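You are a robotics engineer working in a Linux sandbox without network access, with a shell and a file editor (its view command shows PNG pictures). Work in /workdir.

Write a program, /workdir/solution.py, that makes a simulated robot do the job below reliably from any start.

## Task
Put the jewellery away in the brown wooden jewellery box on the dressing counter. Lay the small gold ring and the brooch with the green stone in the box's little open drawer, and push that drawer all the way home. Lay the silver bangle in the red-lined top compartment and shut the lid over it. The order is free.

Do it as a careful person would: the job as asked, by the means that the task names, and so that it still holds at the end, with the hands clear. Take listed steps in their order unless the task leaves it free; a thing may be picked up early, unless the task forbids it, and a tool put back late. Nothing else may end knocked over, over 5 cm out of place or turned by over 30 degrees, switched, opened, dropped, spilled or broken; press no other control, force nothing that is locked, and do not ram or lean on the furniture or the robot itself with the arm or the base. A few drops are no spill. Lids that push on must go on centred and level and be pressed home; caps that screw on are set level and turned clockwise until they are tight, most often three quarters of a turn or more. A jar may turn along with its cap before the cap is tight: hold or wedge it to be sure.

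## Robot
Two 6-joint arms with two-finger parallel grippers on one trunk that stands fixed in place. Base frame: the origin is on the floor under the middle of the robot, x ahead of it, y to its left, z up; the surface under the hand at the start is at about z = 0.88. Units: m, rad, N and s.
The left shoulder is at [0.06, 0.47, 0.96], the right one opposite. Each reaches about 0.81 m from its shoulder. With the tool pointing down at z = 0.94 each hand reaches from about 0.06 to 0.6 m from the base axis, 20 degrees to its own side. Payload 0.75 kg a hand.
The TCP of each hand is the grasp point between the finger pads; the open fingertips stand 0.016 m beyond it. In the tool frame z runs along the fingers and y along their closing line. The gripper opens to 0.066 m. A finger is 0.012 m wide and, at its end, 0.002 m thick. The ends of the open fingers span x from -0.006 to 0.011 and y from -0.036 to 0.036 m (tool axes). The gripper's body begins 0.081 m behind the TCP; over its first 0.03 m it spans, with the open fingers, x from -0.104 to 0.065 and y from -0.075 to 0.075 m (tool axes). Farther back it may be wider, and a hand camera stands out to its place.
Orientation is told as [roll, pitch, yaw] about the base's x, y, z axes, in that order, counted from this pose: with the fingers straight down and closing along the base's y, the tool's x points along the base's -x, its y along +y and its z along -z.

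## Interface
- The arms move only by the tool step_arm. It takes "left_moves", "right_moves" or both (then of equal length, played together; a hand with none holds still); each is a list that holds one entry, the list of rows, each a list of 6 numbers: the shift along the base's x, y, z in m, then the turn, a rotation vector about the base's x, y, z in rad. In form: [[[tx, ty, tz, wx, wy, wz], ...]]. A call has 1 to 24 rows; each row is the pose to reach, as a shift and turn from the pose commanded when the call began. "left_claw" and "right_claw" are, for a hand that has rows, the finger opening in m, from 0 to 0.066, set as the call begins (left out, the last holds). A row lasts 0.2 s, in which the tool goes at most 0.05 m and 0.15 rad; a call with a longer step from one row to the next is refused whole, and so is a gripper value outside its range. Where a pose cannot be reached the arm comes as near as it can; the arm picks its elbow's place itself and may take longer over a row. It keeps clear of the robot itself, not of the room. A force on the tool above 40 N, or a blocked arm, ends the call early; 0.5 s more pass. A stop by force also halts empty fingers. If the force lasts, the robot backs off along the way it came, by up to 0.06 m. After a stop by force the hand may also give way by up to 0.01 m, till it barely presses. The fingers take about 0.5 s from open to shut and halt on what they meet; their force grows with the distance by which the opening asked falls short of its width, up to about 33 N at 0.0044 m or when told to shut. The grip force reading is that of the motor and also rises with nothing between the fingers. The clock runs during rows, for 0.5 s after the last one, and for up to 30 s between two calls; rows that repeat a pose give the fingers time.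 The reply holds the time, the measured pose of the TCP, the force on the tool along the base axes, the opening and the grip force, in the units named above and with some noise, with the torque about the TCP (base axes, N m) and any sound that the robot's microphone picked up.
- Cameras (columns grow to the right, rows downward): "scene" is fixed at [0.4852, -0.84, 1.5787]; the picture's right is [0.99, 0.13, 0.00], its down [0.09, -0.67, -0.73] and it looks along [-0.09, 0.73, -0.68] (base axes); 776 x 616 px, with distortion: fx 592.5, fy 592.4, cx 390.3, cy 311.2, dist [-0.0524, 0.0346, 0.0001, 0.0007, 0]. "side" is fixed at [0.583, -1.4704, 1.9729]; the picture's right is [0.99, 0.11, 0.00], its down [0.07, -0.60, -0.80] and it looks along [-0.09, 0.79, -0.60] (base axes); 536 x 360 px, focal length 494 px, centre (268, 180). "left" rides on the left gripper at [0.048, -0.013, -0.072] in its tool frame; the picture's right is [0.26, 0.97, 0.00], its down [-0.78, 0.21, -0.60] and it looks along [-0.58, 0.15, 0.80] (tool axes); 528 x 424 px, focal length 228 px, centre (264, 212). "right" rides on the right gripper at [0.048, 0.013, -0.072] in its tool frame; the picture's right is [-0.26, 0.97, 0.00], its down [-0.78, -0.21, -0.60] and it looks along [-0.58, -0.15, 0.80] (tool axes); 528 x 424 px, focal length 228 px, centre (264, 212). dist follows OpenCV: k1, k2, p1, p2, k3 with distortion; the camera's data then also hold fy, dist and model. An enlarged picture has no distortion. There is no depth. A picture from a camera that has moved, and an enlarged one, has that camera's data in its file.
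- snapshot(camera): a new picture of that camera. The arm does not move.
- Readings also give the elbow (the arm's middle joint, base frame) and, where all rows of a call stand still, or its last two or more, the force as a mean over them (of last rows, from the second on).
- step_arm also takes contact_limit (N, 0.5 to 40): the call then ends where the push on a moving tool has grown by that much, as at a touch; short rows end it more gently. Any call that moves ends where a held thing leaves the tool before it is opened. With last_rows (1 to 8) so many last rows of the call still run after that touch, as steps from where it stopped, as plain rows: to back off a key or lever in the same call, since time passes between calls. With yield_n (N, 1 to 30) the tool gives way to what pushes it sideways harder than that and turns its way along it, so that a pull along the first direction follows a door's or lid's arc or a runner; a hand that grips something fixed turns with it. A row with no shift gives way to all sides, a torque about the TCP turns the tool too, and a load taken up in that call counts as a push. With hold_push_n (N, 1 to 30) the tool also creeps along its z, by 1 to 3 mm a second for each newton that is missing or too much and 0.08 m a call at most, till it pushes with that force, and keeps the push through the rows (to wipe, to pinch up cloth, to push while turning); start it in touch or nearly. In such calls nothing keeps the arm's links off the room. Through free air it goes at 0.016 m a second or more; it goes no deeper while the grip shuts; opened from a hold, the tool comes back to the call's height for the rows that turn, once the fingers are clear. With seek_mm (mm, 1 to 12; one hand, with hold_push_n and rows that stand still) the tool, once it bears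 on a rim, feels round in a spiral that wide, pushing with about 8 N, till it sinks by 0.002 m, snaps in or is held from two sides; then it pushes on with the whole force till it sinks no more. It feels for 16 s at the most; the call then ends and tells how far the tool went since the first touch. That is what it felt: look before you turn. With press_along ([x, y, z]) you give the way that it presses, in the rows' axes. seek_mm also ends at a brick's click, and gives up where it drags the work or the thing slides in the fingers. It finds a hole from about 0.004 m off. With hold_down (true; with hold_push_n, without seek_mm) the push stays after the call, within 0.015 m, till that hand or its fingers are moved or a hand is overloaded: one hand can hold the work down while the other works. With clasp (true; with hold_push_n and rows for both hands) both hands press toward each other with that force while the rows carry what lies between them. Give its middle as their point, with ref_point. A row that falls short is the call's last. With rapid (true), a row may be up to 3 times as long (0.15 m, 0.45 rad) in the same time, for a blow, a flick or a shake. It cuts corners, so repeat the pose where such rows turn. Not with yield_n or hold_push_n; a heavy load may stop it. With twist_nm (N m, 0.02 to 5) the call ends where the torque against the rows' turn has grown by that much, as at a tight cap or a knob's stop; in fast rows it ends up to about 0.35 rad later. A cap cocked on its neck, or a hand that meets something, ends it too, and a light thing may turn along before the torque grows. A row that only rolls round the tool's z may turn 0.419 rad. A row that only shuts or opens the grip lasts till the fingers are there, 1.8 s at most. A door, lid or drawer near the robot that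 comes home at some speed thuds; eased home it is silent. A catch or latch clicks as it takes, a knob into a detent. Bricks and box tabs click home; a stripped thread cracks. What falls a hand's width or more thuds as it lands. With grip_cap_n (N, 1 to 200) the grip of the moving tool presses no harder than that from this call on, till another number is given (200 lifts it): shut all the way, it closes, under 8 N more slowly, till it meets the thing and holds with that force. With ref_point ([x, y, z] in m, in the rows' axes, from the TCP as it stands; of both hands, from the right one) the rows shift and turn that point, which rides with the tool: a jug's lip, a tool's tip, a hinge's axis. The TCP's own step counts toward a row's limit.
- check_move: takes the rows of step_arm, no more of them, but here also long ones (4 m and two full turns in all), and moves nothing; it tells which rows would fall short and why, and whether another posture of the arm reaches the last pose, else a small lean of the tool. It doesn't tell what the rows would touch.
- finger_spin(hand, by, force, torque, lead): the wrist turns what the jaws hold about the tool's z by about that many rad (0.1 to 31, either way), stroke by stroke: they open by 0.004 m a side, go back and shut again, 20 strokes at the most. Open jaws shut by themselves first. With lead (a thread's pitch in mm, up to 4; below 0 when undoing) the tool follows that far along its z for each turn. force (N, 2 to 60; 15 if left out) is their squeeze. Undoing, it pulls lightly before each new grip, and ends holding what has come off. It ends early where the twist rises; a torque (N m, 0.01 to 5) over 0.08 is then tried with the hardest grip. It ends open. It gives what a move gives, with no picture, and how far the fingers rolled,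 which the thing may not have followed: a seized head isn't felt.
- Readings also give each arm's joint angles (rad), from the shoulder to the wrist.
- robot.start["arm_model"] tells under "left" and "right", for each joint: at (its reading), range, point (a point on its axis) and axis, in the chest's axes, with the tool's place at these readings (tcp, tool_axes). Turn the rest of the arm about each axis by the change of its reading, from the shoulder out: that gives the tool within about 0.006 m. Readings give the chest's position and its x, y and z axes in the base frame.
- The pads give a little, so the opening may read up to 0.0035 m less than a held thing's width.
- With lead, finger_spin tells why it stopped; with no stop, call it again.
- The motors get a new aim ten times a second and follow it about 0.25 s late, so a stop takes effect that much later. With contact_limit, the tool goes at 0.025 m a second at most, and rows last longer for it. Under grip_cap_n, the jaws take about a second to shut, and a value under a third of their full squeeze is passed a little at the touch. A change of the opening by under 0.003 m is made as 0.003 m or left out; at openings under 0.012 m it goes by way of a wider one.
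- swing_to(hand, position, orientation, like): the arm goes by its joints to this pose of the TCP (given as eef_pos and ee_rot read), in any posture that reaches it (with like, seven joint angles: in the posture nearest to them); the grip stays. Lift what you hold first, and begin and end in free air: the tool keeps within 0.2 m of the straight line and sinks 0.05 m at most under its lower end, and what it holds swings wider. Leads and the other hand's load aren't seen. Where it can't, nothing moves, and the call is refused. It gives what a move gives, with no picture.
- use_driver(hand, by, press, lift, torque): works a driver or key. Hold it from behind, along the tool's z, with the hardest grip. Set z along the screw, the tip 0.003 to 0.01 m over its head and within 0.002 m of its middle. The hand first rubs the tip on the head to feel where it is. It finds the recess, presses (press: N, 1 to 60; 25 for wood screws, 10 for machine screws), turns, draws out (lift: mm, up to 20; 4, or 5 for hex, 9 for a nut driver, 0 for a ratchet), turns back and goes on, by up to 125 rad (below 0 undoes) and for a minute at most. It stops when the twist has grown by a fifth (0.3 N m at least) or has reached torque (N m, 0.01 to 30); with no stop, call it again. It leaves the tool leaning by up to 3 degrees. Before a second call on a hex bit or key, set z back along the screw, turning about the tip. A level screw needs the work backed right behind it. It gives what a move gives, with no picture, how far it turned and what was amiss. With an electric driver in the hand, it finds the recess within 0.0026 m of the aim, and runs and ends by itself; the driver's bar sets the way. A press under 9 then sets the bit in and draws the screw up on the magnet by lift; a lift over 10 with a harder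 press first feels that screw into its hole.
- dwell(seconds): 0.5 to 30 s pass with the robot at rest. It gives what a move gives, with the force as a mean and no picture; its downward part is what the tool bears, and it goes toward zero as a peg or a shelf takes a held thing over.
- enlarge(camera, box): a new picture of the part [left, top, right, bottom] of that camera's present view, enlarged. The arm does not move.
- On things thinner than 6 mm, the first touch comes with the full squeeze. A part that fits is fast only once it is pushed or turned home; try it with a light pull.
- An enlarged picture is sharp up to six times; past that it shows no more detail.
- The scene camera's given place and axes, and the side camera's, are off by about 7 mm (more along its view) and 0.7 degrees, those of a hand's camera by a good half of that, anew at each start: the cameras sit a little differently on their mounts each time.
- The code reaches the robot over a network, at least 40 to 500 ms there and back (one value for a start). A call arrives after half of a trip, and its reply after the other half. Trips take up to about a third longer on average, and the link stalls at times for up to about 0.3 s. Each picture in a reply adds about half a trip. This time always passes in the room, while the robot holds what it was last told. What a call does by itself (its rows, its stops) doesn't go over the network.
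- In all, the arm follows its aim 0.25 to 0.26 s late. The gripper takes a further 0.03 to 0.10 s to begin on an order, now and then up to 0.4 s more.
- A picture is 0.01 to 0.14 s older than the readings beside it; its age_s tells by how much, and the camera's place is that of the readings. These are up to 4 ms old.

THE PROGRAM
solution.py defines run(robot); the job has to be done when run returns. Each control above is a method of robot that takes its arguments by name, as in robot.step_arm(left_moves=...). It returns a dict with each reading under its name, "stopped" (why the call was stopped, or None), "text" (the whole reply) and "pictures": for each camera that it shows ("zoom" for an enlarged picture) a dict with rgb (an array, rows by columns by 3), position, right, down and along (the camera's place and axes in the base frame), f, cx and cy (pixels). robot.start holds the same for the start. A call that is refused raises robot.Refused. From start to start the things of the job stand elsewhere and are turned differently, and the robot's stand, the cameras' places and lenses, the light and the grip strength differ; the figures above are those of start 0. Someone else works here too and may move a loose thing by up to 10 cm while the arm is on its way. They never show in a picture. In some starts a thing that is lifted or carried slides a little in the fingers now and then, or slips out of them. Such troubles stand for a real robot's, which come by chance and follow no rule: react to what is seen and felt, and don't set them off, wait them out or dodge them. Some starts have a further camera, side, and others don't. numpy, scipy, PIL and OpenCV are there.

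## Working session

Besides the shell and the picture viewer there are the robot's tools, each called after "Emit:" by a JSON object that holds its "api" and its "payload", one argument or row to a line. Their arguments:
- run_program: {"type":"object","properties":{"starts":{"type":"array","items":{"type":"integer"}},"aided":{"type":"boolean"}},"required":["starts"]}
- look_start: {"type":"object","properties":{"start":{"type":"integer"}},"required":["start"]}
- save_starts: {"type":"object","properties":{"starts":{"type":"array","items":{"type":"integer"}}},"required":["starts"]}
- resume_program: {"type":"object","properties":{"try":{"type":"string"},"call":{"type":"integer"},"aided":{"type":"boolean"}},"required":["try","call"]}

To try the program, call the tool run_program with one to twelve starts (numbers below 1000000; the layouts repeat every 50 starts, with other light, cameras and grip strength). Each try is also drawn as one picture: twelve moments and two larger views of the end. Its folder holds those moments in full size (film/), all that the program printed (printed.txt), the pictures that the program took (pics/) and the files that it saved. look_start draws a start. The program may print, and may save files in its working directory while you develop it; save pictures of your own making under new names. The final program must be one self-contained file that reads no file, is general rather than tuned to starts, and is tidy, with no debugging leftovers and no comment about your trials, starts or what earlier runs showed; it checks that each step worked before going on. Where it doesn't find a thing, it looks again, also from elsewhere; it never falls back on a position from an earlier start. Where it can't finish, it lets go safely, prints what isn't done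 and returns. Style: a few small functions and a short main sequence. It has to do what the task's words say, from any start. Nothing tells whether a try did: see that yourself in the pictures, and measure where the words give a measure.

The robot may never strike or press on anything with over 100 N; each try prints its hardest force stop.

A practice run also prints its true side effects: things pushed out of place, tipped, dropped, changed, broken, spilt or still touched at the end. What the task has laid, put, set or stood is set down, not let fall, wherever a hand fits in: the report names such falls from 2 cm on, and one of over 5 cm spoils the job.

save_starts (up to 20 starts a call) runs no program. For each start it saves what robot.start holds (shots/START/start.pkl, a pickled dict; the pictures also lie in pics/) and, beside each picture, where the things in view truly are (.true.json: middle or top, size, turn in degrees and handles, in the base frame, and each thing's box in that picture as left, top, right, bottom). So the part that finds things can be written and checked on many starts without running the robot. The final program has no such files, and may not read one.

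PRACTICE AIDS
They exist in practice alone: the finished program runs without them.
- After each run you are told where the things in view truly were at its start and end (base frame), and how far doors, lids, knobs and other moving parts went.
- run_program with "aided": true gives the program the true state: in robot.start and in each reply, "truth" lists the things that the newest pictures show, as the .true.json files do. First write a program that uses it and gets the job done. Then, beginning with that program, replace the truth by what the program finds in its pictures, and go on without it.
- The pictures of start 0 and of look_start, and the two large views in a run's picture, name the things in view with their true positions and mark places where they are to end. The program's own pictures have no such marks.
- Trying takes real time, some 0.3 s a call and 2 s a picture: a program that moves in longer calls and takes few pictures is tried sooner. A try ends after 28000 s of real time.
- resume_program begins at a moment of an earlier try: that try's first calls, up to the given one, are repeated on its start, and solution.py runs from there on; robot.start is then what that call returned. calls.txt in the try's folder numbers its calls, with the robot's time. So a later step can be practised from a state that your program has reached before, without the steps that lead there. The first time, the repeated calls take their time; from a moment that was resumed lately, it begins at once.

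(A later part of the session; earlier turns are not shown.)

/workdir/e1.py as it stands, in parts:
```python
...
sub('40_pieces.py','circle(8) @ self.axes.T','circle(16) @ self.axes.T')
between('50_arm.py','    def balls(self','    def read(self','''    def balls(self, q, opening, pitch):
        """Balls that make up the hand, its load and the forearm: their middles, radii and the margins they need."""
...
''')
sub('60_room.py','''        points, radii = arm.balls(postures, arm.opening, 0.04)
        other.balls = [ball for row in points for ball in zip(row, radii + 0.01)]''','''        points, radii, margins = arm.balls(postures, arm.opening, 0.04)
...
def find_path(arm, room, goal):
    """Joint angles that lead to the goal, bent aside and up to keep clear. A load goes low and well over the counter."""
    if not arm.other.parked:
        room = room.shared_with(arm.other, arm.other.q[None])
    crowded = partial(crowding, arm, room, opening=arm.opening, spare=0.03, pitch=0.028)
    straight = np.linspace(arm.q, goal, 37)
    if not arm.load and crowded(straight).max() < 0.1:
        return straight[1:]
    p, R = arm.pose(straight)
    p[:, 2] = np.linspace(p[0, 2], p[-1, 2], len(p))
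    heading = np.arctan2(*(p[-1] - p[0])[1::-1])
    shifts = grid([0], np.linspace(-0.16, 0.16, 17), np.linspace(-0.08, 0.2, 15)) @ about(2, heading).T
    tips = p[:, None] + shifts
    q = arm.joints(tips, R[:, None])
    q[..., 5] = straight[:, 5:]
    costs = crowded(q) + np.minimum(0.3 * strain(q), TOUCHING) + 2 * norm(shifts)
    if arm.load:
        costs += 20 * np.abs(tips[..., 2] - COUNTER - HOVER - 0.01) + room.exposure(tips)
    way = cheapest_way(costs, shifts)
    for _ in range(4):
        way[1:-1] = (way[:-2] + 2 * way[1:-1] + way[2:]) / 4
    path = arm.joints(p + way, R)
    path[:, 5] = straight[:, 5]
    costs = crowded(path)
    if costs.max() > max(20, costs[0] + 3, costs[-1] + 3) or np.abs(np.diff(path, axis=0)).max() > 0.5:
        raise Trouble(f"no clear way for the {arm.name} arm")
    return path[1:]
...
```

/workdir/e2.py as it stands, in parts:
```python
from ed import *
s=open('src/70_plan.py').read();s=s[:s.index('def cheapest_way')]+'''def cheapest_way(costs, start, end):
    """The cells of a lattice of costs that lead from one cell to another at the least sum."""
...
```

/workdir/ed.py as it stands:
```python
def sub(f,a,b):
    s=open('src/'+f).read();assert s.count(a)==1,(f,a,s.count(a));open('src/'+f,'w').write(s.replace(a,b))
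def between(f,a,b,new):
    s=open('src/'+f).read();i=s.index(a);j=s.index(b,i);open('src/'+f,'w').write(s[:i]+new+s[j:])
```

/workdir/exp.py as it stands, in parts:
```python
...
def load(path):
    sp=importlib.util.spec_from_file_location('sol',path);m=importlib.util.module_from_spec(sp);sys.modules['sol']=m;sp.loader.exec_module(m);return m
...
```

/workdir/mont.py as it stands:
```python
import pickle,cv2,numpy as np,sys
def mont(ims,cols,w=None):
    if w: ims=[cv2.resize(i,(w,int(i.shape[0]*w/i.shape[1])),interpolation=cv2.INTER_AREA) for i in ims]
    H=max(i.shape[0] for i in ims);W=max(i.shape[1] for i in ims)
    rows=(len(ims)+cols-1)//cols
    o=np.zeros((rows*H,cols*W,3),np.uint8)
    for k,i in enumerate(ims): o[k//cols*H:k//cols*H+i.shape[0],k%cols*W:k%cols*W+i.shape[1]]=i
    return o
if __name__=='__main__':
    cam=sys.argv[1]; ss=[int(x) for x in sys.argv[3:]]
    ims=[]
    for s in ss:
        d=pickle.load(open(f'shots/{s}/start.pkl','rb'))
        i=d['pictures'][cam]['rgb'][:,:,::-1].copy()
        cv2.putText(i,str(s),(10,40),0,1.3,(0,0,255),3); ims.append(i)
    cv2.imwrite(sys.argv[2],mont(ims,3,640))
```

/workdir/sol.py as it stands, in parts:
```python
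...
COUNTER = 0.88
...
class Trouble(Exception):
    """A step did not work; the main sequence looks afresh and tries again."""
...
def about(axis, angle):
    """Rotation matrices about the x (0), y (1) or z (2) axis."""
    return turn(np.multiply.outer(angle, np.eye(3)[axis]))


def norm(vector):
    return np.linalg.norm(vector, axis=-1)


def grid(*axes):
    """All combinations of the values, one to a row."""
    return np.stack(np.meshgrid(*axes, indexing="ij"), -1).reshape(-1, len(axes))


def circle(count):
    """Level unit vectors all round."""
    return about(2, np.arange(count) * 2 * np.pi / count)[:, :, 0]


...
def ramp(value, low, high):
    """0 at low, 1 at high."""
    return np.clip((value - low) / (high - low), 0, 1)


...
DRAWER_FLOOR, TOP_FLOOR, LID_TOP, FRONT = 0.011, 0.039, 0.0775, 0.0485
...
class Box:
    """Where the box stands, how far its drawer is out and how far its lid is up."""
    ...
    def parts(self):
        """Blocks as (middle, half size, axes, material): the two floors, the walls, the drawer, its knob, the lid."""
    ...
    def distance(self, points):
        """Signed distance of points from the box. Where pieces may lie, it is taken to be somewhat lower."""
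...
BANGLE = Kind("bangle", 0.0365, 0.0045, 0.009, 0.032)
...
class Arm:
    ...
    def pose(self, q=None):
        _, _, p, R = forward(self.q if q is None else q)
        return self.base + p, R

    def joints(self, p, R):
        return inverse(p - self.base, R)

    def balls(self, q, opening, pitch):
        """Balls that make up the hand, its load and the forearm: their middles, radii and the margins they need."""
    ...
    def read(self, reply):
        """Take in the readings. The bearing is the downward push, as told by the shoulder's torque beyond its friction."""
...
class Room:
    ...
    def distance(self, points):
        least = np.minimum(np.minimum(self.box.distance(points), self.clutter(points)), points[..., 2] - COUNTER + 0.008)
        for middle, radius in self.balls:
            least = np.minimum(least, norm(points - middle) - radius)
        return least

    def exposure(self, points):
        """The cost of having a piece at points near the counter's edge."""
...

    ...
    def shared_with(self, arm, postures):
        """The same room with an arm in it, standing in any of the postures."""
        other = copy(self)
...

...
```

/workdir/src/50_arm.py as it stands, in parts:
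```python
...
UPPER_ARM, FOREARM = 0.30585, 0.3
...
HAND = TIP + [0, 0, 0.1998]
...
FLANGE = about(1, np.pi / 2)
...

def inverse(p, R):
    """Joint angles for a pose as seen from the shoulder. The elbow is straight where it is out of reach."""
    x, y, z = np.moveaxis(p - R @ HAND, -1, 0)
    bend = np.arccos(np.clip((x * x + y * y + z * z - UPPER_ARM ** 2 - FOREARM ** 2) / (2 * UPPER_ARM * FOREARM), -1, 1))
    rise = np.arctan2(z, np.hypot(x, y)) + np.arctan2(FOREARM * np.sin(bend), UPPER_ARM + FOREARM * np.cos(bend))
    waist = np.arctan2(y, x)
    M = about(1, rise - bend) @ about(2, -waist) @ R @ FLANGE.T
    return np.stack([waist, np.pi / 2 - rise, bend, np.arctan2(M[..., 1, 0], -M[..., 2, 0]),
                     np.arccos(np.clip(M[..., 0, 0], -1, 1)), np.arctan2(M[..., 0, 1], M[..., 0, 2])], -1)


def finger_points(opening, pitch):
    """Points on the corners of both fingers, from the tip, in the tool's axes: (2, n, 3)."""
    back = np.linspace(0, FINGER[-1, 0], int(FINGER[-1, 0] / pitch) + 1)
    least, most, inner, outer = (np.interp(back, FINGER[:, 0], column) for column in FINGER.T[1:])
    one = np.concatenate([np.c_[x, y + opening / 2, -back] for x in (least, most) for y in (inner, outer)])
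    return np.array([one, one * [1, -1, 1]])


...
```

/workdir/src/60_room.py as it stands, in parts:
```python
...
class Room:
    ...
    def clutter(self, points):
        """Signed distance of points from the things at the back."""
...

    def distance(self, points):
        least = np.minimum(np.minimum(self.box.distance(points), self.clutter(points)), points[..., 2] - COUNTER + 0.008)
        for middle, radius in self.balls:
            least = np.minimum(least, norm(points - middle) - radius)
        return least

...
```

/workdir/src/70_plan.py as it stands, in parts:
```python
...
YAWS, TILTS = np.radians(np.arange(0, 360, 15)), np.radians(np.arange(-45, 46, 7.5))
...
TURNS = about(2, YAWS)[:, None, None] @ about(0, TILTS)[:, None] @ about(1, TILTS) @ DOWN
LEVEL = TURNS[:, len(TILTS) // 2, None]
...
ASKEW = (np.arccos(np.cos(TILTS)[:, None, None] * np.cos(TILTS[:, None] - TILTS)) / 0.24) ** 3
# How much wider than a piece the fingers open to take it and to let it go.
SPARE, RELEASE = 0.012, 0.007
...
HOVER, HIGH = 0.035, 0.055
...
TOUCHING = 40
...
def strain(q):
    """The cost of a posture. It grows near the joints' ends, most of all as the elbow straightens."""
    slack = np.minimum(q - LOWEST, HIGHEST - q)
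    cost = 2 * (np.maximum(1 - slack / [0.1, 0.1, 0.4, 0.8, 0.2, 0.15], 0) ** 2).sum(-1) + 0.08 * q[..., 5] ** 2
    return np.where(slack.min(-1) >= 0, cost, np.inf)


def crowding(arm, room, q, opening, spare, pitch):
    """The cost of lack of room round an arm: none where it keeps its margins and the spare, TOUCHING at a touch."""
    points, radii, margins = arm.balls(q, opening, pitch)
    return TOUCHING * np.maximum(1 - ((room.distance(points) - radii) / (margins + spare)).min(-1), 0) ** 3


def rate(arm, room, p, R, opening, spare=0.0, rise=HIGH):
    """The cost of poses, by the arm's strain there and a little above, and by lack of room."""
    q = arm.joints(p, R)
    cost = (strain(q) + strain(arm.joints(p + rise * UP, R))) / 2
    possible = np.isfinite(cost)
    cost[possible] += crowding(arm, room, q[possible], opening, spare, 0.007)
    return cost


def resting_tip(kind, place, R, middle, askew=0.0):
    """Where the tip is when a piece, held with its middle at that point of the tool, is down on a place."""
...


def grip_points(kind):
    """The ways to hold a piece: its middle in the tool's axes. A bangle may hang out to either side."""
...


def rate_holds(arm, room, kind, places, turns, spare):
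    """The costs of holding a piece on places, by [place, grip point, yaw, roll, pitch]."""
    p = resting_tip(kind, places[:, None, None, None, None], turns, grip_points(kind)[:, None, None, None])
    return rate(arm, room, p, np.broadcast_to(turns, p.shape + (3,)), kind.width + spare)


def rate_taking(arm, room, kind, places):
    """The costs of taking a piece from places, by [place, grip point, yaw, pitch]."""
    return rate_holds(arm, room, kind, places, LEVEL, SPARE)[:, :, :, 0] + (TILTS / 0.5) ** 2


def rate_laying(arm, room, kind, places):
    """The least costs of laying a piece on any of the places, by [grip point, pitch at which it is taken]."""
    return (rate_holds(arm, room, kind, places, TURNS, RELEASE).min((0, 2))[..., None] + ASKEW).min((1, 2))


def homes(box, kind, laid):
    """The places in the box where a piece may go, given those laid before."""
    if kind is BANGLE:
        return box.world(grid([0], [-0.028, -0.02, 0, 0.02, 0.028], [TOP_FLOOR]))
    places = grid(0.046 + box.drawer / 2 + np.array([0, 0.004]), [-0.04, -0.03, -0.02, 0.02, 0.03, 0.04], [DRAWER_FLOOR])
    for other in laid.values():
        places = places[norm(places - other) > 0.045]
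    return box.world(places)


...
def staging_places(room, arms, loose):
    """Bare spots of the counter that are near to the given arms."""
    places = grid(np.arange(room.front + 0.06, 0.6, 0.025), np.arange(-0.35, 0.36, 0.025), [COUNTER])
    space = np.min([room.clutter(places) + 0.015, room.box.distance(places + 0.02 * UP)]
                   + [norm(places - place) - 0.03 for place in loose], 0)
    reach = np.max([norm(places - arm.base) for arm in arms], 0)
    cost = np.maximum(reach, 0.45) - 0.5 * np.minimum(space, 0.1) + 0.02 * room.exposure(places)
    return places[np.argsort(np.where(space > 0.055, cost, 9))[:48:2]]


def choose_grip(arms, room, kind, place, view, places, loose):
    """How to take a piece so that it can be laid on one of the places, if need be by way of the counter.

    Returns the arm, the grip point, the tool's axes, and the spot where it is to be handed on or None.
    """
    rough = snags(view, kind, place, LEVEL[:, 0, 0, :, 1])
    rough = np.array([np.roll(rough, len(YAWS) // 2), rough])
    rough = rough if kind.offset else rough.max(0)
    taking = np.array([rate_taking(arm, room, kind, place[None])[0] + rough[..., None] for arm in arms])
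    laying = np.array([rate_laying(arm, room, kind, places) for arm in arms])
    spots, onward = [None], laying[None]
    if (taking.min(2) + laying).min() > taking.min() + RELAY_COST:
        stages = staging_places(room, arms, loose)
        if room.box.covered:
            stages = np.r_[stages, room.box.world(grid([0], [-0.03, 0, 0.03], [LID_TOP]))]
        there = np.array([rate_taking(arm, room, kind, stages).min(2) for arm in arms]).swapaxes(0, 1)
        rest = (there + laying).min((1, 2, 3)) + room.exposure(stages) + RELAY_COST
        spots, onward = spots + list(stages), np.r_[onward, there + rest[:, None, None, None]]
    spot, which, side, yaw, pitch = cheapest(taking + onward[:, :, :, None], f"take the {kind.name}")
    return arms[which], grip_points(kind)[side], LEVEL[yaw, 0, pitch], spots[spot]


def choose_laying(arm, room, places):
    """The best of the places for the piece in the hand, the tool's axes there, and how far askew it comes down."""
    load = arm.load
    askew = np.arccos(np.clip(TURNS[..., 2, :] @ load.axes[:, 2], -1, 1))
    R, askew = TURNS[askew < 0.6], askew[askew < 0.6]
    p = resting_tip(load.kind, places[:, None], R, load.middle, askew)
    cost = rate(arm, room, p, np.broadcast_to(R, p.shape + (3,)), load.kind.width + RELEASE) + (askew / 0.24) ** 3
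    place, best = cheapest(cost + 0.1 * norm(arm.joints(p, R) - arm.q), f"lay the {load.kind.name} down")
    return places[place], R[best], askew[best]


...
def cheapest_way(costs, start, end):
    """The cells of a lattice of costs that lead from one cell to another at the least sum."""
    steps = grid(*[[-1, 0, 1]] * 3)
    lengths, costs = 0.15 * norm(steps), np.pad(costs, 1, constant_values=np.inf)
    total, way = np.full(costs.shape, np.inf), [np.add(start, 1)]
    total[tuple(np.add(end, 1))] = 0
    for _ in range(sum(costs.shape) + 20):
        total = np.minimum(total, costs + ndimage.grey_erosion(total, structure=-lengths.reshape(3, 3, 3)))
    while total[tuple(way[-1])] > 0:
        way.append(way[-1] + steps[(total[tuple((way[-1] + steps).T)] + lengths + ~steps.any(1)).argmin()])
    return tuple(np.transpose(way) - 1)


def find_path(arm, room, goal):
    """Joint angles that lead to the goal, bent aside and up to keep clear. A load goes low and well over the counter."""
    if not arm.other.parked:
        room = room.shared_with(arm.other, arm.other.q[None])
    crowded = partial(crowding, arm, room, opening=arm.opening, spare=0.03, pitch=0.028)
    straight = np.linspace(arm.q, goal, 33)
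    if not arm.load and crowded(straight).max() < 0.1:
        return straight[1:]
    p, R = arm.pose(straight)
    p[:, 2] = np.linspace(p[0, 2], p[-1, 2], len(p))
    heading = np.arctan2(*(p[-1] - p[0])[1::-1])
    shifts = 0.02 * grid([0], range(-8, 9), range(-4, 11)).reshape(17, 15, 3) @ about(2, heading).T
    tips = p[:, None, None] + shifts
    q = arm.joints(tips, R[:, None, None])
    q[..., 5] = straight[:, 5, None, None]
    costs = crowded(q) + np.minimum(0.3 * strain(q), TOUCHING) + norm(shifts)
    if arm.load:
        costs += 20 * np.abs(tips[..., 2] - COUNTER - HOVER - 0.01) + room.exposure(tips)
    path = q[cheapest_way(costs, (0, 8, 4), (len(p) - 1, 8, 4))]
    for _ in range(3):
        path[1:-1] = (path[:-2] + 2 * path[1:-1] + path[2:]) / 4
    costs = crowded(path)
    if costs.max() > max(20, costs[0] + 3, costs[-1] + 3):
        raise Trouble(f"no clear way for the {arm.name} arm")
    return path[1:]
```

```bash
cd /workdir && cat > e3.py <<'E'
from ed import *
between('70_plan.py','def crowding','def rate(arm','''def crowding(arm, room, q, opening, pitch, spares):
    """For each spare, the cost of lack of room round an arm: none with its margins and that spare, TOUCHING at a touch."""
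    points, radii, margins = arm.balls(q, opening, pitch)
    gaps = room.distance(points) - radii
    return [TOUCHING * np.maximum(1 - (gaps / (margins + spare)).min(-1), 0) ** 3 for spare in spares]


''')
sub('70_plan.py','crowding(arm, room, q[possible], opening, spare, 0.007)','crowding(arm, room, q[possible], opening, 0.007, [spare])[0]')
s=open('src/70_plan.py').read();s=s[:s.index('def find_path')]+'''def find_path(arm, room, goal):
    """Joint angles that lead to the goal, bent aside and up to keep clear. A load goes low and well over the counter."""
    def crowded(q):
        tight, narrow = crowding(arm, room, q, arm.opening, 0.028, [0.003, 0.03])
        return 5 * tight + narrow

    if not arm.other.parked:
        room = room.shared_with(arm.other, arm.other.q[None])
    shares = np.linspace(0, 1, 41)[:, None]
    straight = arm.q + shares * (goal - arm.q)
    if not arm.load and crowded(straight).max() < 0.1:
        return straight[1:]
    p = arm.pose(straight)[0]
    p[:, 2:] = p[0, 2] + shares * (p[-1, 2] - p[0, 2])
    straight[:, 3:] = arm.q[3:] + ramp(shares, 0.1, 0.8) * (goal - arm.q)[3:]
    heading = np.arctan2(*(p[-1] - p[0])[1::-1])
    shifts = 0.02 * grid([0], range(-8, 9), range(-4, 11)).reshape(17, 15, 3) @ about(2, heading).T
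    tips = p[:, None, None] + shifts
    q = arm.joints(tips, arm.pose(straight)[1][:, None, None])
    q[..., 5] = straight[:, 5, None, None]
    costs = crowded(q) + np.minimum(0.3 * strain(q), 5 * TOUCHING) + norm(shifts)
    if arm.load:
        costs += 20 * np.abs(tips[..., 2] - COUNTER - HOVER - 0.01) + room.exposure(tips)
    path = q[cheapest_way(costs, (0, 8, 4), (len(p) - 1, 8, 4))]
    for _ in range(2):
        path[1:-1] = (path[:-2] + 2 * path[1:-1] + path[2:]) / 4
    costs = crowded(path)
    if costs.max() > TOUCHING + max(costs[0], costs[-1]):
        raise Trouble(f"no clear way for the {arm.name} arm")
    return path[1:]
''';open('src/70_plan.py','w').write(s)
E
python3 e3.py && sh build.sh && export OMP_NUM_THREADS=1 OPENBLAS_NUM_THREADS=1; (python3 t24.py "range(0,40,2)" /tmp/a.pk > o1.txt 2>&1 &  python3 t24.py "range(1,40,2)" /tmp/b.pk > o2.txt 2>&1; wait); cat o1.txt o2.txt | sort -n | sed 's/>home//g; s/ z / z/g; s/edge /e/g; s/gap //g'
```

```text
   PATH (12, 'carrybangle') no clear way for the left arm
   PATH (16, 'carrybangle') no clear way for the right arm
   PATH (38, 'carrybangle') no clear way for the right arm
0 ba: R2 1.3/g6/a7 [28 z104 e111] | lid l1 | br: R0 0.3/g5/a0 [28 z72 e94] | ri: R1 0.3/g9/a7 [29 z106 e71] | dr r2 15s
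1 ba: R6>(360,0) 0.2/g36/a0 [36 z55 e79] L2 0.9/g5/a7 [23 z205 e76] | lid l0 | br: R5>(385,0) 0.0/g58/a0 [35 z40 e135] L0 0.5/g4/a0 [21 z104 e31] | ri: R6>(385,0) 0.1/g58/a0 [37 z40 e135] L1 0.7/g8/a0 [22 z105 e46] | dr r2 23s
2 ba: R6>(360,-24) 0.1/g58/a0 [38 z45 e78] L1 0.5/g6/a7 [28 z114 e102] | lid l0 | br: R6>(385,0) 0.1/g58/a0 [37 z40 e135] L1 0.8/g4/a0 [30 z104 e91] | ri: R6>(385,25) 0.1/g58/a0 [36 z40 e135] L1 0.6/g7/a7 [29 z105 e72] | dr r2 24s
3 ba: R5>(360,-49) 0.1/g31/a0 [37 z45 e79] L1 0.6/g6/a7 [29 z114 e61] | lid l0 | br: R1 0.7/g4/a0 [27 z85 e50] | ri: R2 1.3/g6/a10 [28 z85 e6] | dr r3 19s
4 ba: R6>(360,-49) 0.1/g17/a0 [35 z52 e77] L2 1.2/g6/a10 [11 z207 e79] | lid l0 | br: R5>(385,0) 0.0/g58/a0 [35 z40 e135] L1 0.6/g6/a7 [27 z105 e96] | ri: R6>(385,0) 0.1/g58/a0 [37 z40 e135] L1 1.0/g6/a0 [27 z93 e47] | dr l3 26s
5 ba: R1 0.6/g5/a7 [27 z113 e113] | lid r1 | br: R1 0.4/g7/a0 [30 z81 e204] | ri: R2 1.6/g7/a10 [30 z80 e206] | dr r2 17s
6 ba: R1 1.0/g5/a7 [33 z114 e104] | lid l1 | br: R0 0.3/g5/a0 [26 z104 e57] | ri: R1 0.3/g9/a7 [25 z106 e33] | dr r2 17s
7 ba: R5>(385,-24) 0.2/g28/a0 [37 z45 e153] L1 0.5/g6/a7 [28 z104 e107] | lid l0 | br: R5>(310,0) 0.1/g30/a0 [36 z40 e110] L0 0.4/g7/a7 [25 z82 e109] | ri: R6>(310,0) 0.1/g40/a0 [35 z40 e110] L0 0.4/g8/a7 [29 z90 e109] | dr l3 26s
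8 ba: R2 0.7/g5/a7 [26 z114 e45] | lid l0 | br: R1 1.1/g6/a7 [28 z110 e9] | ri: R2 1.1/g5/a7 [22 z106 e22] | dr r2 22s
9 ba: R6>(360,-49) 0.1/g58/a0 [37 z45 e79] L1 0.9/g6/a10 [29 z115 e81] | lid l0 | br: R6>(385,0) 0.1/g58/a0 [37 z40 e135] L1 0.8/g5/a0 [32 z79 e90] | ri: R6>(385,0) 0.1/g58/a0 [34 z40 e135] L1 0.7/g7/a0 [26 z104 e77] | dr r2 28s
10 ba: R5>(360,-49) 0.1/g29/a0 [37 z45 e129] L1 0.7/g6/a10 [26 z107 e76] | lid l0 | br: R6>(310,0) 0.1/g26/a0 [39 z40 e110] L1 0.6/g6/a7 [24 z112 e111] | ri: R6>(310,-49) 0.3/g32/a0 [38 z40 e111] L1 1.1/g6/a7 [27 z119 e110] | dr r3 30s
11 ba: R6>(310,-99) 0.1/g13/a0 [34 z55 e74] L2 1.2/g6/a10 [2 z201 e24] | lid l0 | br: R5>lid 0.2/g9/a7 [24 z136 e113] L0 0.5/g5/a0 [30 z116 e163] | ri: R6>lid 0.2/g7/a0 [28 z134 e99] L0 0.5/g8/a7 [25 z115 e94] | dr l2 29s
12 ba: R7>(285,-99) 0.3/g14/a0 [33 z55 e72] L2 1.1/g5/a7 | lid l1 | br: R6>lid 0.2/g9/a7 [25 z136 e94] L1 0.9/g4/a7 [25 z113 e117] | ri: R28>lid 0.1/g7/a0 [27 z134 e100] L23 20.5/g1/a16 [31 z113 e147] | dr l4 26s
13 ba: R10>(260,150) 0.3/g19/a0 [23 z112 e29] L1 0.7/g6/a7 [27 z114 e79] | lid l1 | br: R6>lid 0.1/g7/a0 [24 z133 e91] L1 0.7/g5/a0 [30 z116 e108] | ri: R6>lid 0.1/g7/a0 [27 z134 e100] L1 0.6/g7/a0 [27 z116 e108] | dr l2 32s
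14 ba: R1 1.0/g5/a7 [30 z114 e107] | lid l1 | br: R0 0.3/g5/a0 [28 z73 e88] | ri: R1 0.3/g9/a7 [30 z106 e73] | dr r2 18s
15 ba: R9>(260,-124) 0.2/g16/a0 [31 z114 e32] L2 1.5/g6/a10 [7 z221 e38] | lid l0 | br: R5>lid 0.2/g9/a7 [25 z136 e118] L0 0.4/g5/a7 [27 z113 e68] | ri: R6>lid 0.1/g7/a0 [26 z134 e119] L0 0.3/g9/a7 [28 z113 e118] | dr l2 32s
16 ba: R3 2.2/g5/a7 | lid r2 | br: R6>lid 0.1/g7/a0 [24 z133 e99] L1 0.5/g5/a7 [26 z117 e108] | ri: R6>lid 0.1/g7/a0 [28 z134 e100] L1 0.6/g7/a7 [27 z117 e116] | dr l2 26s
17 ba: R1 1.0/g5/a7 [24 z108 e40] | lid l2 | br: R0 0.3/g5/a0 [32 z78 e73] | ri: R1 0.4/g9/a7 [32 z74 e121] | dr r1 20s
18 ba: R6>(360,0) 0.2/g30/a0 [35 z54 e79] L1 0.8/g5/a7 [18 z207 e34] | lid l0 | br: R5>(385,0) 0.0/g48/a0 [35 z40 e135] L1 0.6/g6/a7 [22 z106 e-18] | ri: R6>(385,0) 0.1/g58/a0 [37 z40 e135] L1 0.8/g6/a7 [21 z105 e-13] | dr r2 29s
19 ba: R5>(335,0) 0.2/g28/a0 [33 z45 e104] L1 0.7/g5/a7 [27 z113 e113] | lid l1 | br: R5>(310,25) 0.1/g39/a0 [36 z40 e110] L0 0.3/g5/a7 [30 z115 e109] | ri: R6>(310,25) 0.1/g50/a0 [38 z40 e110] L0 0.2/g7/a7 [27 z83 e109] | dr l3 28s
20 ba: R8>(460,25) 0.2/g46/a7 [39 z42 e83] L2 0.8/g6/a10 [26 z118 e68] | lid l0 | br: R8>(460,25) 0.1/g58/a0 [38 z41 e111] L1 0.6/g6/a7 [20 z106 e0] | ri: R9>(460,25) 0.1/g58/a0 [34 z42 e111] L1 0.7/g6/a7 [21 z105 e-18] | dr r2 28s
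21 ba: R8>(285,-99) 0.1/g56/a0 [34 z45 e100] L3 1.2/g6/a7 [8 z219 e29] | lid l0 | br: R6>(360,-49) 0.1/g44/a0 [34 z40 e160] L1 0.5/g6/a7 [27 z105 e73] | ri: R7>lid 0.3/g8/a7 [22 z136 e110] L1 0.6/g6/a7 [32 z113 e26] | dr l2 33s
22 ba: R5>(360,0) 0.1/g19/a0 [36 z41 e82] L1 0.8/g5/a7 [25 z126 e63] | lid l0 | br: R5>(385,0) 0.0/g58/a0 [35 z40 e135] L1 0.7/g5/a0 [27 z73 e135] | ri: R6>(360,50) 0.1/g19/a0 [35 z40 e110] L0 0.3/g7/a7 [30 z74 e109] | dr l3 24s
23 ba: R6>(360,0) 0.2/g28/a0 [35 z51 e79] L1 1.3/g5/a10 [16 z151 e85] | lid l0 | br: R6>(385,0) 0.0/g58/a0 [35 z40 e135] L1 1.1/g5/a10 [27 z87 e123] | ri: R6>(385,0) 0.1/g58/a0 [37 z40 e135] L1 1.1/g5/a7 [28 z74 e78] | dr l3 25s
24 ba: R2 0.8/g5/a7 [27 z100 e48] | lid r1 | br: R1 1.1/g4/a0 [30 z72 e124] | ri: R2 2.0/g4/a7 [31 z69 e151] | dr r2 19s
25 ba: R6>(360,0) 0.2/g37/a0 [36 z45 e82] L1 0.8/g5/a7 [31 z122 e78] | lid l0 | br: R3 2.6/g5/a7 [25 z107 e24] | ri: R6>(360,0) 0.1/g42/a0 [34 z40 e110] L1 0.8/g6/a7 [28 z105 e51] | dr r2 24s
26 ba: R1 1.0/g5/a7 [31 z113 e93] | lid r0 | br: R1 0.5/g6/a7 [24 z106 e48] | ri: R2 0.7/g7/a10 [27 z107 e40] | dr r2 22s
27 ba: R4 3.0/g5/a16 [27 z115 e82] | lid l0 | br: R6>(310,-74) 0.1/g52/a0 [32 z40 e110] L1 0.6/g6/a7 [28 z106 e78] | ri: R5 4.3/g6/a15 [28 z107 e67] | dr r2 25s
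28 ba: R5>(335,0) 0.1/g28/a0 [38 z45 e103] L1 0.8/g5/a7 [32 z104 e83] | lid l0 | br: R5>(310,25) 0.1/g58/a0 [32 z40 e110] L0 0.4/g5/a7 [30 z74 e109] | ri: R6>(310,75) 0.1/g47/a0 [31 z40 e110] L0 0.3/g7/a7 [30 z76 e109] | dr l3 24s
29 ba: R6>(310,-49) 0.1/g25/a0 [39 z41 e72] L2 1.2/g5/a7 [24 z210 e81] | lid l0 | br: R6>(385,0) 0.0/g25/a0 [32 z40 e185] L1 1.1/g6/a7 [23 z113 e43] | ri: R6>(310,-49) 0.2/g22/a0 [40 z40 e110] L1 1.2/g5/a7 [28 z107 e73] | dr r2 29s
30 ba: R6>(360,-49) 0.2/g17/a0 [33 z47 e77] L2 1.6/g6/a10 [19 z214 e61] | lid l0 | br: R5>(360,-24) 0.1/g37/a0 [36 z40 e110] L1 0.5/g6/a7 [30 z107 e109] | ri: R7>(385,-49) 0.1/g58/a0 [38 z40 e135] L1 0.9/g5/a7 [26 z107 e67] | dr l3 25s
31 ba: R5>(335,-24) 0.1/g21/a0 [37 z45 e104] L1 0.3/g6/a7 [29 z112 e117] | lid l1 | br: R5>(310,25) 0.1/g28/a0 [36 z40 e110] L0 0.4/g5/a7 [24 z117 e110] | ri: R6>(310,25) 0.1/g38/a0 [38 z40 e110] L1 0.7/g7/a7 [23 z117 e110] | dr r2 25s
32 ba: R5>(335,0) 0.1/g38/a0 [32 z45 e103] L1 0.5/g5/a7 [29 z113 e113] | lid l2 | br: R5>(310,50) 0.0/g49/a0 [36 z40 e110] L0 0.4/g5/a7 [27 z117 e109] | ri: R13>(335,50) 0.0/g51/a0 [34 z40 e135] L8 5.5/g6/a14 [30 z87 e134] | dr r3 24s
33 ba: R3 1.4/g6/a10 [20 z119 e123] | lid l0 | br: R0 0.3/g5/a0 [26 z97 e76] | ri: R1 0.4/g8/a7 [21 z106 e32] | dr r2 19s
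34 ba: R5 1.9/g6/a10 [24 z123 e132] | lid l0 | br: R4 3.8/g4/a7 [29 z81 e94] | ri: R6 4.7/g6/a15 [26 z82 e96] | dr r2 16s
35 ba: R3 2.2/g5/a10 [23 z107 e104] | lid r3 | br: R1 0.5/g6/a7 [33 z80 e171] | ri: R2 1.6/g6/a7 [32 z75 e201] | dr r2 12s
36 ba: R6>(335,-74) 0.1/g21/a0 [37 z47 e107] L2 1.0/g5/a7 [22 z142 e87] | lid l0 | br: R6>(360,-74) 0.1/g58/a0 [35 z40 e160] L1 1.0/g5/a7 [28 z120 e118] | ri: R7>(360,-74) 0.1/g58/a0 [37 z40 e160] L2 1.1/g6/a7 [25 z75 e160] | dr l3 25s
37 ba: R5>(360,0) 0.2/g39/a0 [36 z45 e82] L1 0.9/g5/a10 [28 z119 e55] | lid l0 | br: R2 1.5/g5/a10 [31 z107 e5] | ri: R4 2.7/g6/a7 [23 z104 e35] | dr r2 19s
38 ba: R12 6.2/g5/a23 | lid l1 | br: R6>lid 0.2/g7/a0 [28 z133 e102] L1 0.6/g4/a0 [25 z113 e68] | ri: R6>lid 0.1/g7/a0 [26 z134 e113] L1 0.4/g7/a0 [27 z113 e117] | dr l2 23s
39 ba: R1 0.9/g5/a7 [27 z108 e65] | lid r2 | br: R0 0.4/g5/a0 [32 z78 e112] | ri: R1 0.8/g7/a10 [31 z75 e156] | dr r2 16s
```

```bash
cd /workdir && cat > e4.py <<'E'
from ed import *
between('50_arm.py','def inverse(p, R)','def finger_points','''def reach(point, link):
    """The first three joints' angles that bring the end of a link on the elbow, given in the forearm's axes, to a point.

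    Where that is out of reach, the link lines up with the upper arm.
    """
    (x, y, z), (ahead, aside, above) = np.moveaxis(point, -1, 0), np.moveaxis(link, -1, 0)
    out, length = np.sqrt(np.maximum(x * x + y * y - aside ** 2, 0)), np.hypot(ahead, above)
    bend = np.arccos(np.clip((out ** 2 + z * z - UPPER_ARM ** 2 - length ** 2) / (2 * UPPER_ARM * length), -1, 1))
    rise = np.arctan2(z, out) + np.arctan2(length * np.sin(bend), UPPER_ARM + length * np.cos(bend))
    return np.arctan2(y, x) - np.arctan2(aside, out), np.pi / 2 - rise, bend + np.arctan2(above, ahead)


def inverse(p, R):
    """Joint angles for a pose as seen from the shoulder."""
    waist, shoulder, elbow = reach(p - R @ HAND, np.array([FOREARM, 0, 0]))
    M = about(1, np.pi / 2 - shoulder - elbow) @ about(2, -waist) @ R @ FLANGE.T
    return np.stack([waist, shoulder, elbow, np.arctan2(M[..., 1, 0], -M[..., 2, 0]),
                     np.arccos(np.clip(M[..., 0, 0], -1, 1)), np.arctan2(M[..., 0, 1], M[..., 0, 2])], -1)


def stiff_wristed(p, wrist):
    """Joint angles that bring the tip to p, as seen from the shoulder, with given angles of the wrist's three joints."""
    hand = about(0, wrist[..., 0]) @ about(1, wrist[..., 1]) @ about(0, wrist[..., 2]) @ FLANGE @ HAND
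    return np.stack(np.broadcast_arrays(*reach(p, hand + [FOREARM, 0, 0]), *np.moveaxis(wrist, -1, 0)), -1)


''')
between('70_plan.py','    shares = np.linspace(0, 1, 41)','    for _ in range(2):\n        path[1','''    straight = np.linspace(arm.q, goal, 37)
    if not arm.load and crowded(straight).max() < 0.1:
        return straight[1:]
    shares = np.arange(-6, 43)[:, None] / 36
    p = arm.pose(arm.q + shares * (goal - arm.q))[0]
    first, last = p[6], p[42]
    p[:, 2:] = first[2] + ramp(shares, 0, 1) * (last - first)[2]
    shifts = 0.02 * grid([0], range(-8, 9), range(-4, 11)).reshape(17, 15, 3) @ about(2, np.arctan2(*(last - first)[1::-1])).T
    tips, wrists = p[:, None, None] + shifts, (arm.q + ramp(shares, 0.1, 0.8) * (goal - arm.q))[:, None, None, 3:]
    q = stiff_wristed(tips - arm.base, wrists)
    costs = crowded(q) + np.minimum(0.3 * strain(q), 5 * TOUCHING) + norm(shifts)
    if arm.load:
        costs += 20 * np.abs(tips[..., 2] - COUNTER - HOVER - 0.01) + room.exposure(tips)
    path = q[cheapest_way(costs, (6, 8, 4), (42, 8, 4))]
''')
sub('70_plan.py','''    reach = np.max([norm(places - arm.base) for arm in arms], 0)
    cost = np.maximum(reach, 0.45)''','''    far = np.max([norm(places - arm.base) for arm in arms], 0)
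    cost = np.maximum(far, 0.45)''')
sub('60_room.py','self.clutter(points)), points','self.clutter(points) + 0.008), points')
E
python3 e4.py && sed -i 's/^def reach(point, link)/def point_arm(point, link)/; s/= reach(p - R @ HAND/= point_arm(p - R @ HAND/; s/\*reach(p, hand/*point_arm(p, hand/' src/50_arm.py && sh build.sh && export OMP_NUM_THREADS=1 OPENBLAS_NUM_THREADS=1; (python3 t24.py "[4,11,12,15,32]" /tmp/a.pk > o1.txt 2>&1 &  python3 t24.py "[16,21,38,18,23]" /tmp/b.pk > o2.txt 2>&1; wait); cat o1.txt o2.txt | sort -n | sed 's/>home//g; s/ z / z/g; s/edge /e/g; s/gap //g'
```

```text
4 ba: R6>(360,-49) 0.1/g17/a0 [41 z52 e79] L2 1.2/g6/a10 [15 z231 e79] | lid l0 | br: R5>(385,0) 0.0/g58/a0 [31 z40 e135] L1 0.6/g6/a7 [24 z82 e96] | ri: R6>(385,0) 0.1/g58/a0 [36 z40 e135] L1 1.0/g6/a0 [29 z73 e47] | dr l3 22s
11 ba: R6>(310,-99) 0.1/g13/a0 [37 z67 e77] L2 1.2/g6/a10 [22 z255 e58] | lid l0 | br: R5>lid 0.2/g9/a7 [24 z136 e115] L0 0.5/g5/a0 [31 z116 e163] | ri: R5>lid 0.2/g8/a7 [26 z135 e122] L0 0.4/g8/a0 [29 z113 e163] | dr l2 24s
12 ba: R7>(285,-99) 0.3/g14/a0 [31 z68 e61] L2 1.1/g5/a7 [25 z218 e26] | lid l1 | br: R6>lid 0.2/g9/a7 [26 z136 e94] L1 0.9/g4/a7 [25 z113 e113] | ri: R14>lid 0.2/g8/a7 [26 z135 e99] L10 8.8/g4/a22 [30 z113 e147] | dr l2 22s
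15 ba: R9>(260,-124) 0.2/g16/a0 [32 z94 e32] L2 1.5/g6/a10 [20 z191 e38] | lid l0 | br: R5>lid 0.2/g9/a7 [24 z136 e115] L0 0.4/g5/a7 [28 z113 e68] | ri: R5>lid 0.2/g8/a7 [27 z135 e116] L0 0.3/g9/a7 [28 z113 e118] | dr l2 27s
16 ba: R3 2.2/g5/a7 [12 z221 e100] | lid r2 | br: R6>lid 0.1/g7/a0 [24 z133 e97] L1 0.5/g5/a7 [28 z114 e108] | ri: R6>lid 0.1/g7/a0 [27 z133 e105] L1 0.6/g7/a7 [27 z116 e117] | dr l2 23s
18 ba: R6>(360,0) 0.2/g30/a0 [37 z67 e80] L1 0.8/g5/a7 [21 z206 e34] | lid l0 | br: R5>(385,0) 0.0/g48/a0 [31 z40 e135] L1 0.6/g6/a7 [23 z105 e-18] | ri: R6>(385,0) 0.1/g50/a0 [36 z40 e135] L1 0.8/g6/a7 [23 z105 e-13] | dr r2 24s
21 ba: R8>(285,-99) 0.1/g56/a0 [35 z39 e100] L3 1.2/g6/a7 [14 z217 e47] | lid l0 | br: R6>(360,-49) 0.1/g40/a0 [36 z39 e160] L1 0.5/g6/a7 [27 z82 e73] | ri: R6>(360,-49) 0.1/g44/a0 [31 z40 e160] L2 0.7/g6/a7 [28 z81 e26] | dr l2 28s
23 ba: R6>(360,0) 0.2/g28/a0 [38 z55 e82] L1 1.3/g5/a10 [21 z160 e79] | lid l0 | br: R6>(385,0) 0.0/g58/a0 [31 z40 e135] L1 1.1/g5/a10 [27 z83 e121] | ri: R6>(385,0) 0.1/g58/a0 [36 z40 e135] L1 1.1/g5/a7 [27 z74 e78] | dr l3 21s
32 ba: R5>(335,0) 0.1/g38/a0 [39 z39 e103] L1 0.5/g5/a7 [25 z111 e113] | lid l2 | br: R5>(310,50) 0.0/g49/a0 [37 z40 e110] L0 0.4/g5/a7 [30 z77 e109] | ri: R8>(310,50) 0.1/g49/a0 [34 z40 e110] L3 3.4/g6/a15 [30 z81 e109] | dr r2 21s
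38 ba: R12 6.1/g6/a23 [19 z237 e74] | lid l1 | br: R6>lid 0.2/g7/a0 [26 z133 e102] L1 0.6/g4/a0 [27 z113 e68] | ri: R6>lid 0.2/g7/a0 [26 z133 e102] L1 0.4/g7/a0 [24 z113 e102] | dr l2 23s
```

```bash
cd /workdir && cat > t26.py <<'E'
import pickle,sys,cv2,numpy as np
from sol import *
from mont import mont
L=pickle.load(open('/tmp/a.pk','rb'))+pickle.load(open('/tmp/b.pk','rb'))
S=sorted({e['tag'][0] for e in L}) if len(sys.argv)<2 else eval(sys.argv[1]);ims=[]
px=lambda p:np.int32(np.stack([(0.4-p[...,1])*450,(0.65-p[...,0])*450],-1))
for s in S:
    im=np.full((250,410,3),255,np.uint8);E=[e for e in L if e['tag'][0]==s];box=Box(*E[0]['box'])
    for x in(E[0]['front'],E[0]['front']+.27): cv2.line(im,tuple(px(np.array([x,.4])).tolist()),tuple(px(np.array([x,-.55])).tolist()),(150,150,150))
    for i,(m,h,a,_) in enumerate(box.parts()): cv2.polylines(im,[cv2.convexHull(px(m+(grid(*[[-1,1]]*3)*h)@a.T))],True,(0,0,0) if i==11 else (80,140,190),1+(i==11))
    for e in E:
        if not e['load']: continue
        c={'bangle':(255,0,0),'brooch':(0,150,0),'ring':(0,160,255)}[e['tag'][1][5:]]
        for p in e['tip'][::2]: cv2.circle(im,tuple(px(p).tolist()),int(1+(p[2]-.92)*25),c,1)
    cv2.putText(im,str(s),(3,20),0,.6,(0,0,255),2);ims.append(im)
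cv2.imwrite('v/p.png',mont(ims,3))
print('min gap (non-load)',sorted([(round(1e3*e['gap'][e['far']].min()),e['tag']) for e in L if not e['load'] and e['far'].any()])[:8],'time',np.max([e['t'] for e in L]))
E
python3 t26.py "[4,11,12,15,16,18,21,23,38]"
```

```text
min gap (non-load) [(13, (12, 'take')), (21, (11, 'take')), (22, (23, 'take')), (24, (18, 'take')), (25, (15, 'take')), (26, (32, 'take')), (26, (32, 'take')), (28, (12, 'view'))] time 2.0218820571899414
```

View /workdir/v/p.png

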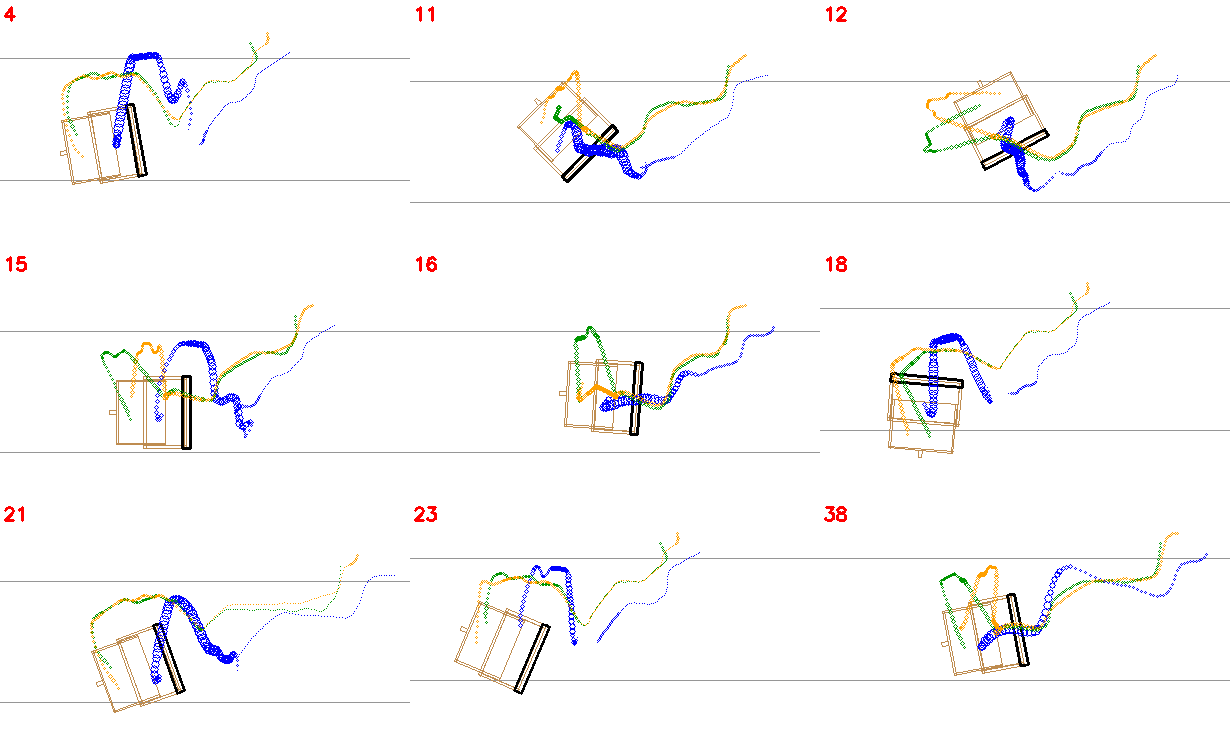

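```bash
cd /workdir && cat > e5.py <<'E'
from ed import *
sub('70_plan.py',' + 0.08 * q[..., 5] ** 2','')
sub('70_plan.py','''# How much wider''','''# Angles of the wrist's last joint, one of which a carry passes. Taking and laying cost more the farther they are from it.
SPINS = np.linspace(-2.7, 2.7, 10)
# How much wider''')
between('70_plan.py','def rate_holds','def homes','''def rate_holds(arm, room, kind, places, turns, spare):
    """The costs of holding a piece on places, by [place, grip point, yaw, roll, pitch, spin]."""
    p = resting_tip(kind, places[:, None, None, None, None], turns, grip_points(kind)[:, None, None, None])
    R = np.broadcast_to(turns, p.shape + (3,))
    return rate(arm, room, p, R, kind.width + spare)[..., None] + 0.3 * np.abs(arm.joints(p, R)[..., 5:] - SPINS)


def rate_taking(arm, room, kind, places):
    """The costs of taking a piece from places, by [place, grip point, yaw, pitch, spin]."""
    return rate_holds(arm, room, kind, places, LEVEL, SPARE)[:, :, :, 0] + (TILTS[:, None] / 0.5) ** 2


def rate_laying(arm, room, kind, places):
    """The least costs of laying a piece on any of the places, by [grip point, pitch at which it is taken, spin]."""
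    return (rate_holds(arm, room, kind, places, TURNS, RELEASE).min((0, 2))[:, :, :, None] + ASKEW[..., None]).min((1, 2))


''')
sub('70_plan.py','[0] + rough[..., None] for','[0] + rough[..., None, None] for')
sub('70_plan.py','.min((1, 2, 3)) + room.exposure','.min((1, 2, 3, 4)) + room.exposure')
sub('70_plan.py','there + rest[:, None, None, None]]','there + rest.reshape(-1, 1, 1, 1, 1)]')
sub('70_plan.py','spot, which, side, yaw, pitch = cheapest','spot, which, side, yaw, pitch, _ = cheapest')
sub('70_plan.py','cost + 0.1 * norm(arm.joints(p, R) - arm.q)','cost + 0.3 * norm(arm.joints(p, R) - arm.q)')
sub('70_plan.py','''    shares = np.arange(-6, 43)[:, None] / 36
''','''    count = int(max(norm(np.diff(arm.pose(straight)[0], axis=0)).sum() / 0.018, norm((goal - arm.q)[3:]) / 0.13, 8))
    shares = np.arange(-5, count + 6)[:, None] / count
''')
sub('70_plan.py','p[6], p[42]','p[5], p[-6]')
sub('70_plan.py','(6, 8, 4), (42, 8, 4)','(5, 8, 4), (count + 5, 8, 4)')
sub('70_plan.py','0.15 * norm(steps)','0.3 * norm(steps)')
sub('70_plan.py','''    places = grid(0.046 + box.drawer / 2 + np.array([0, 0.004]), [-0.04, -0.03, -0.02, 0.02, 0.03, 0.04], [DRAWER_FLOOR])
    for other in laid.values():
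        places = places[norm(places - other) > 0.045]
''','''    across = np.linspace(-0.04, 0.04, 9) if laid.keys() - {BANGLE} else [-0.035, -0.028, 0.028, 0.035]
    places = grid(0.046 + box.drawer / 2 + np.array([0, 0.004]), across, [DRAWER_FLOOR])
    for other in laid.values():
        places = places[norm(places - other) > 0.042]
''')
E
python3 e5.py && sh build.sh && export OMP_NUM_THREADS=1 OPENBLAS_NUM_THREADS=1; (python3 t24.py "[4,11,12,15,32,0]" /tmp/a.pk > o1.txt 2>&1 &  python3 t24.py "[16,21,38,18,23,34]" /tmp/b.pk > o2.txt 2>&1; wait); cat o1.txt o2.txt | sort -n | sed 's/>home//g; s/ z / z/g; s/edge /e/g; s/gap //g'; python3 t26.py "[4,11,12,15,16,18,21,23,38]"
```

```text
0 ba: R1 0.9/g5/a7 [23 z107 e123] | lid l1 | br: R1 0.6/g5/a7 [27 z74 e72] | ri: R0 0.2/g8/a0 [27 z72 e112] | dr r1 11s
4 ba: R6>(360,-49) 0.2/g28/a0 [38 z39 e79] L2 1.8/g6/a10 [18 z232 e87] | lid l0 | br: R5>(385,0) 0.1/g58/a0 [28 z40 e135] L1 0.8/g6/a7 [27 z70 e101] | ri: R6>(385,0) 0.2/g51/a0 [31 z40 e135] L1 1.2/g6/a0 [28 z67 e57] | dr l2 19s
11 ba: R7>(310,-99) 0.3/g13/a0 [31 z52 e101] L2 1.9/g6/a10 [22 z256 e64] | lid l0 | br: R5>lid 0.4/g7/a0 [23 z134 e103] L0 0.2/g7/a0 [29 z113 e120] | ri: R6>lid 0.4/g7/a0 [26 z134 e108] L0 0.1/g8/a0 [28 z113 e120] | dr l2 20s
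12 ba: R8>(285,-99) 0.3/g20/a0 [33 z53 e77] L3 1.8/g5/a7 [26 z217 e28] | lid l1 | br: R7>lid 0.4/g9/a7 [29 z136 e115] L2 1.9/g6/a0 [24 z113 e146] | ri: R9>lid 0.4/g8/a7 [24 z135 e109] L4 3.6/g6/a14 [28 z113 e146] | dr l2 21s
15 ba: R9>(260,-124) 0.3/g56/a0 [35 z39 e76] L3 1.8/g6/a10 [25 z227 e38] | lid l0 | br: R5>lid 0.4/g9/a7 [23 z136 e119] L0 0.3/g7/a0 [27 z113 e116] | ri: R5>lid 0.4/g8/a7 [22 z135 e115] L0 0.3/g8/a0 [25 z113 e68] | dr l1 27s
16 ba: R3 2.5/g5/a7 [20 z222 e79] | lid r2 | br: R5>lid 0.2/g7/a0 [25 z132 e115] L1 0.4/g5/a7 [30 z114 e122] | ri: R6>lid 0.2/g7/a0 [19 z133 e118] L1 0.7/g7/a7 [27 z114 e108] | dr l1 20s
18 ba: R5>(360,0) 0.2/g36/a0 [36 z39 e93] L1 0.7/g5/a7 [22 z109 e41] | lid l0 | br: R6>(385,0) 0.1/g58/a0 [28 z40 e135] L1 0.8/g6/a7 [20 z104 e-14] | ri: R5>(385,0) 0.2/g43/a0 [31 z40 e135] L1 0.7/g8/a7 [17 z110 e-14] | dr r2 24s
21 ba: R8>(310,-99) 0.3/g34/a0 [36 z39 e78] L4 1.4/g6/a10 [23 z220 e61] | lid l0 | br: R6>(310,-99) 0.2/g48/a0 [31 z39 e109] L2 1.0/g7/a10 [23 z117 e28] | ri: R6>(360,-24) 0.3/g19/a0 [34 z40 e160] L1 0.9/g6/a7 [25 z68 e84] | dr l2 27s
23 ba: R5>(360,-74) 0.2/g58/a0 [32 z39 e79] L1 1.0/g5/a7 [25 z105 e63] | lid l0 | br: R6>(360,0) 0.2/g55/a0 [30 z40 e110] L1 1.0/g5/a10 [29 z77 e109] | ri: R6>(360,0) 0.2/g58/a0 [33 z40 e110] L1 1.0/g5/a7 [26 z69 e87] | dr l3 18s
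32 ba: R5>(335,25) 0.2/g48/a0 [28 z39 e119] L1 0.6/g6/a7 [22 z106 e107] | lid l2 | br: R5>(310,50) 0.1/g45/a0 [35 z40 e110] L1 0.5/g5/a7 [29 z79 e109] | ri: R7>(310,50) 0.2/g49/a0 [38 z40 e110] L2 1.9/g5/a7 [30 z77 e109] | dr r2 17s
34 ba: R5 1.6/g6/a10 [23 z121 e150] | lid l0 | br: R5 3.9/g5/a15 [26 z83 e91] | ri: R2 1.6/g5/a10 [30 z69 e98] | dr r2 14s
38 ba: R12 6.4/g5/a23 [18 z236 e72] | lid l1 | br: R6>lid 0.4/g9/a7 [21 z136 e102] L1 0.7/g4/a7 [27 z113 e102] | ri: R6>lid 0.4/g7/a0 [23 z133 e102] L1 0.6/g7/a0 [22 z113 e77] | dr l2 23s
min gap (non-load) [(3, (15, 'view')), (22, (12, 'take')), (24, (18, 'take')), (26, (16, 'view')), (26, (32, 'take')), (27, (21, 'view')), (28, (34, 'view')), (29, (21, 'take'))] time 2.9527721405029297
```

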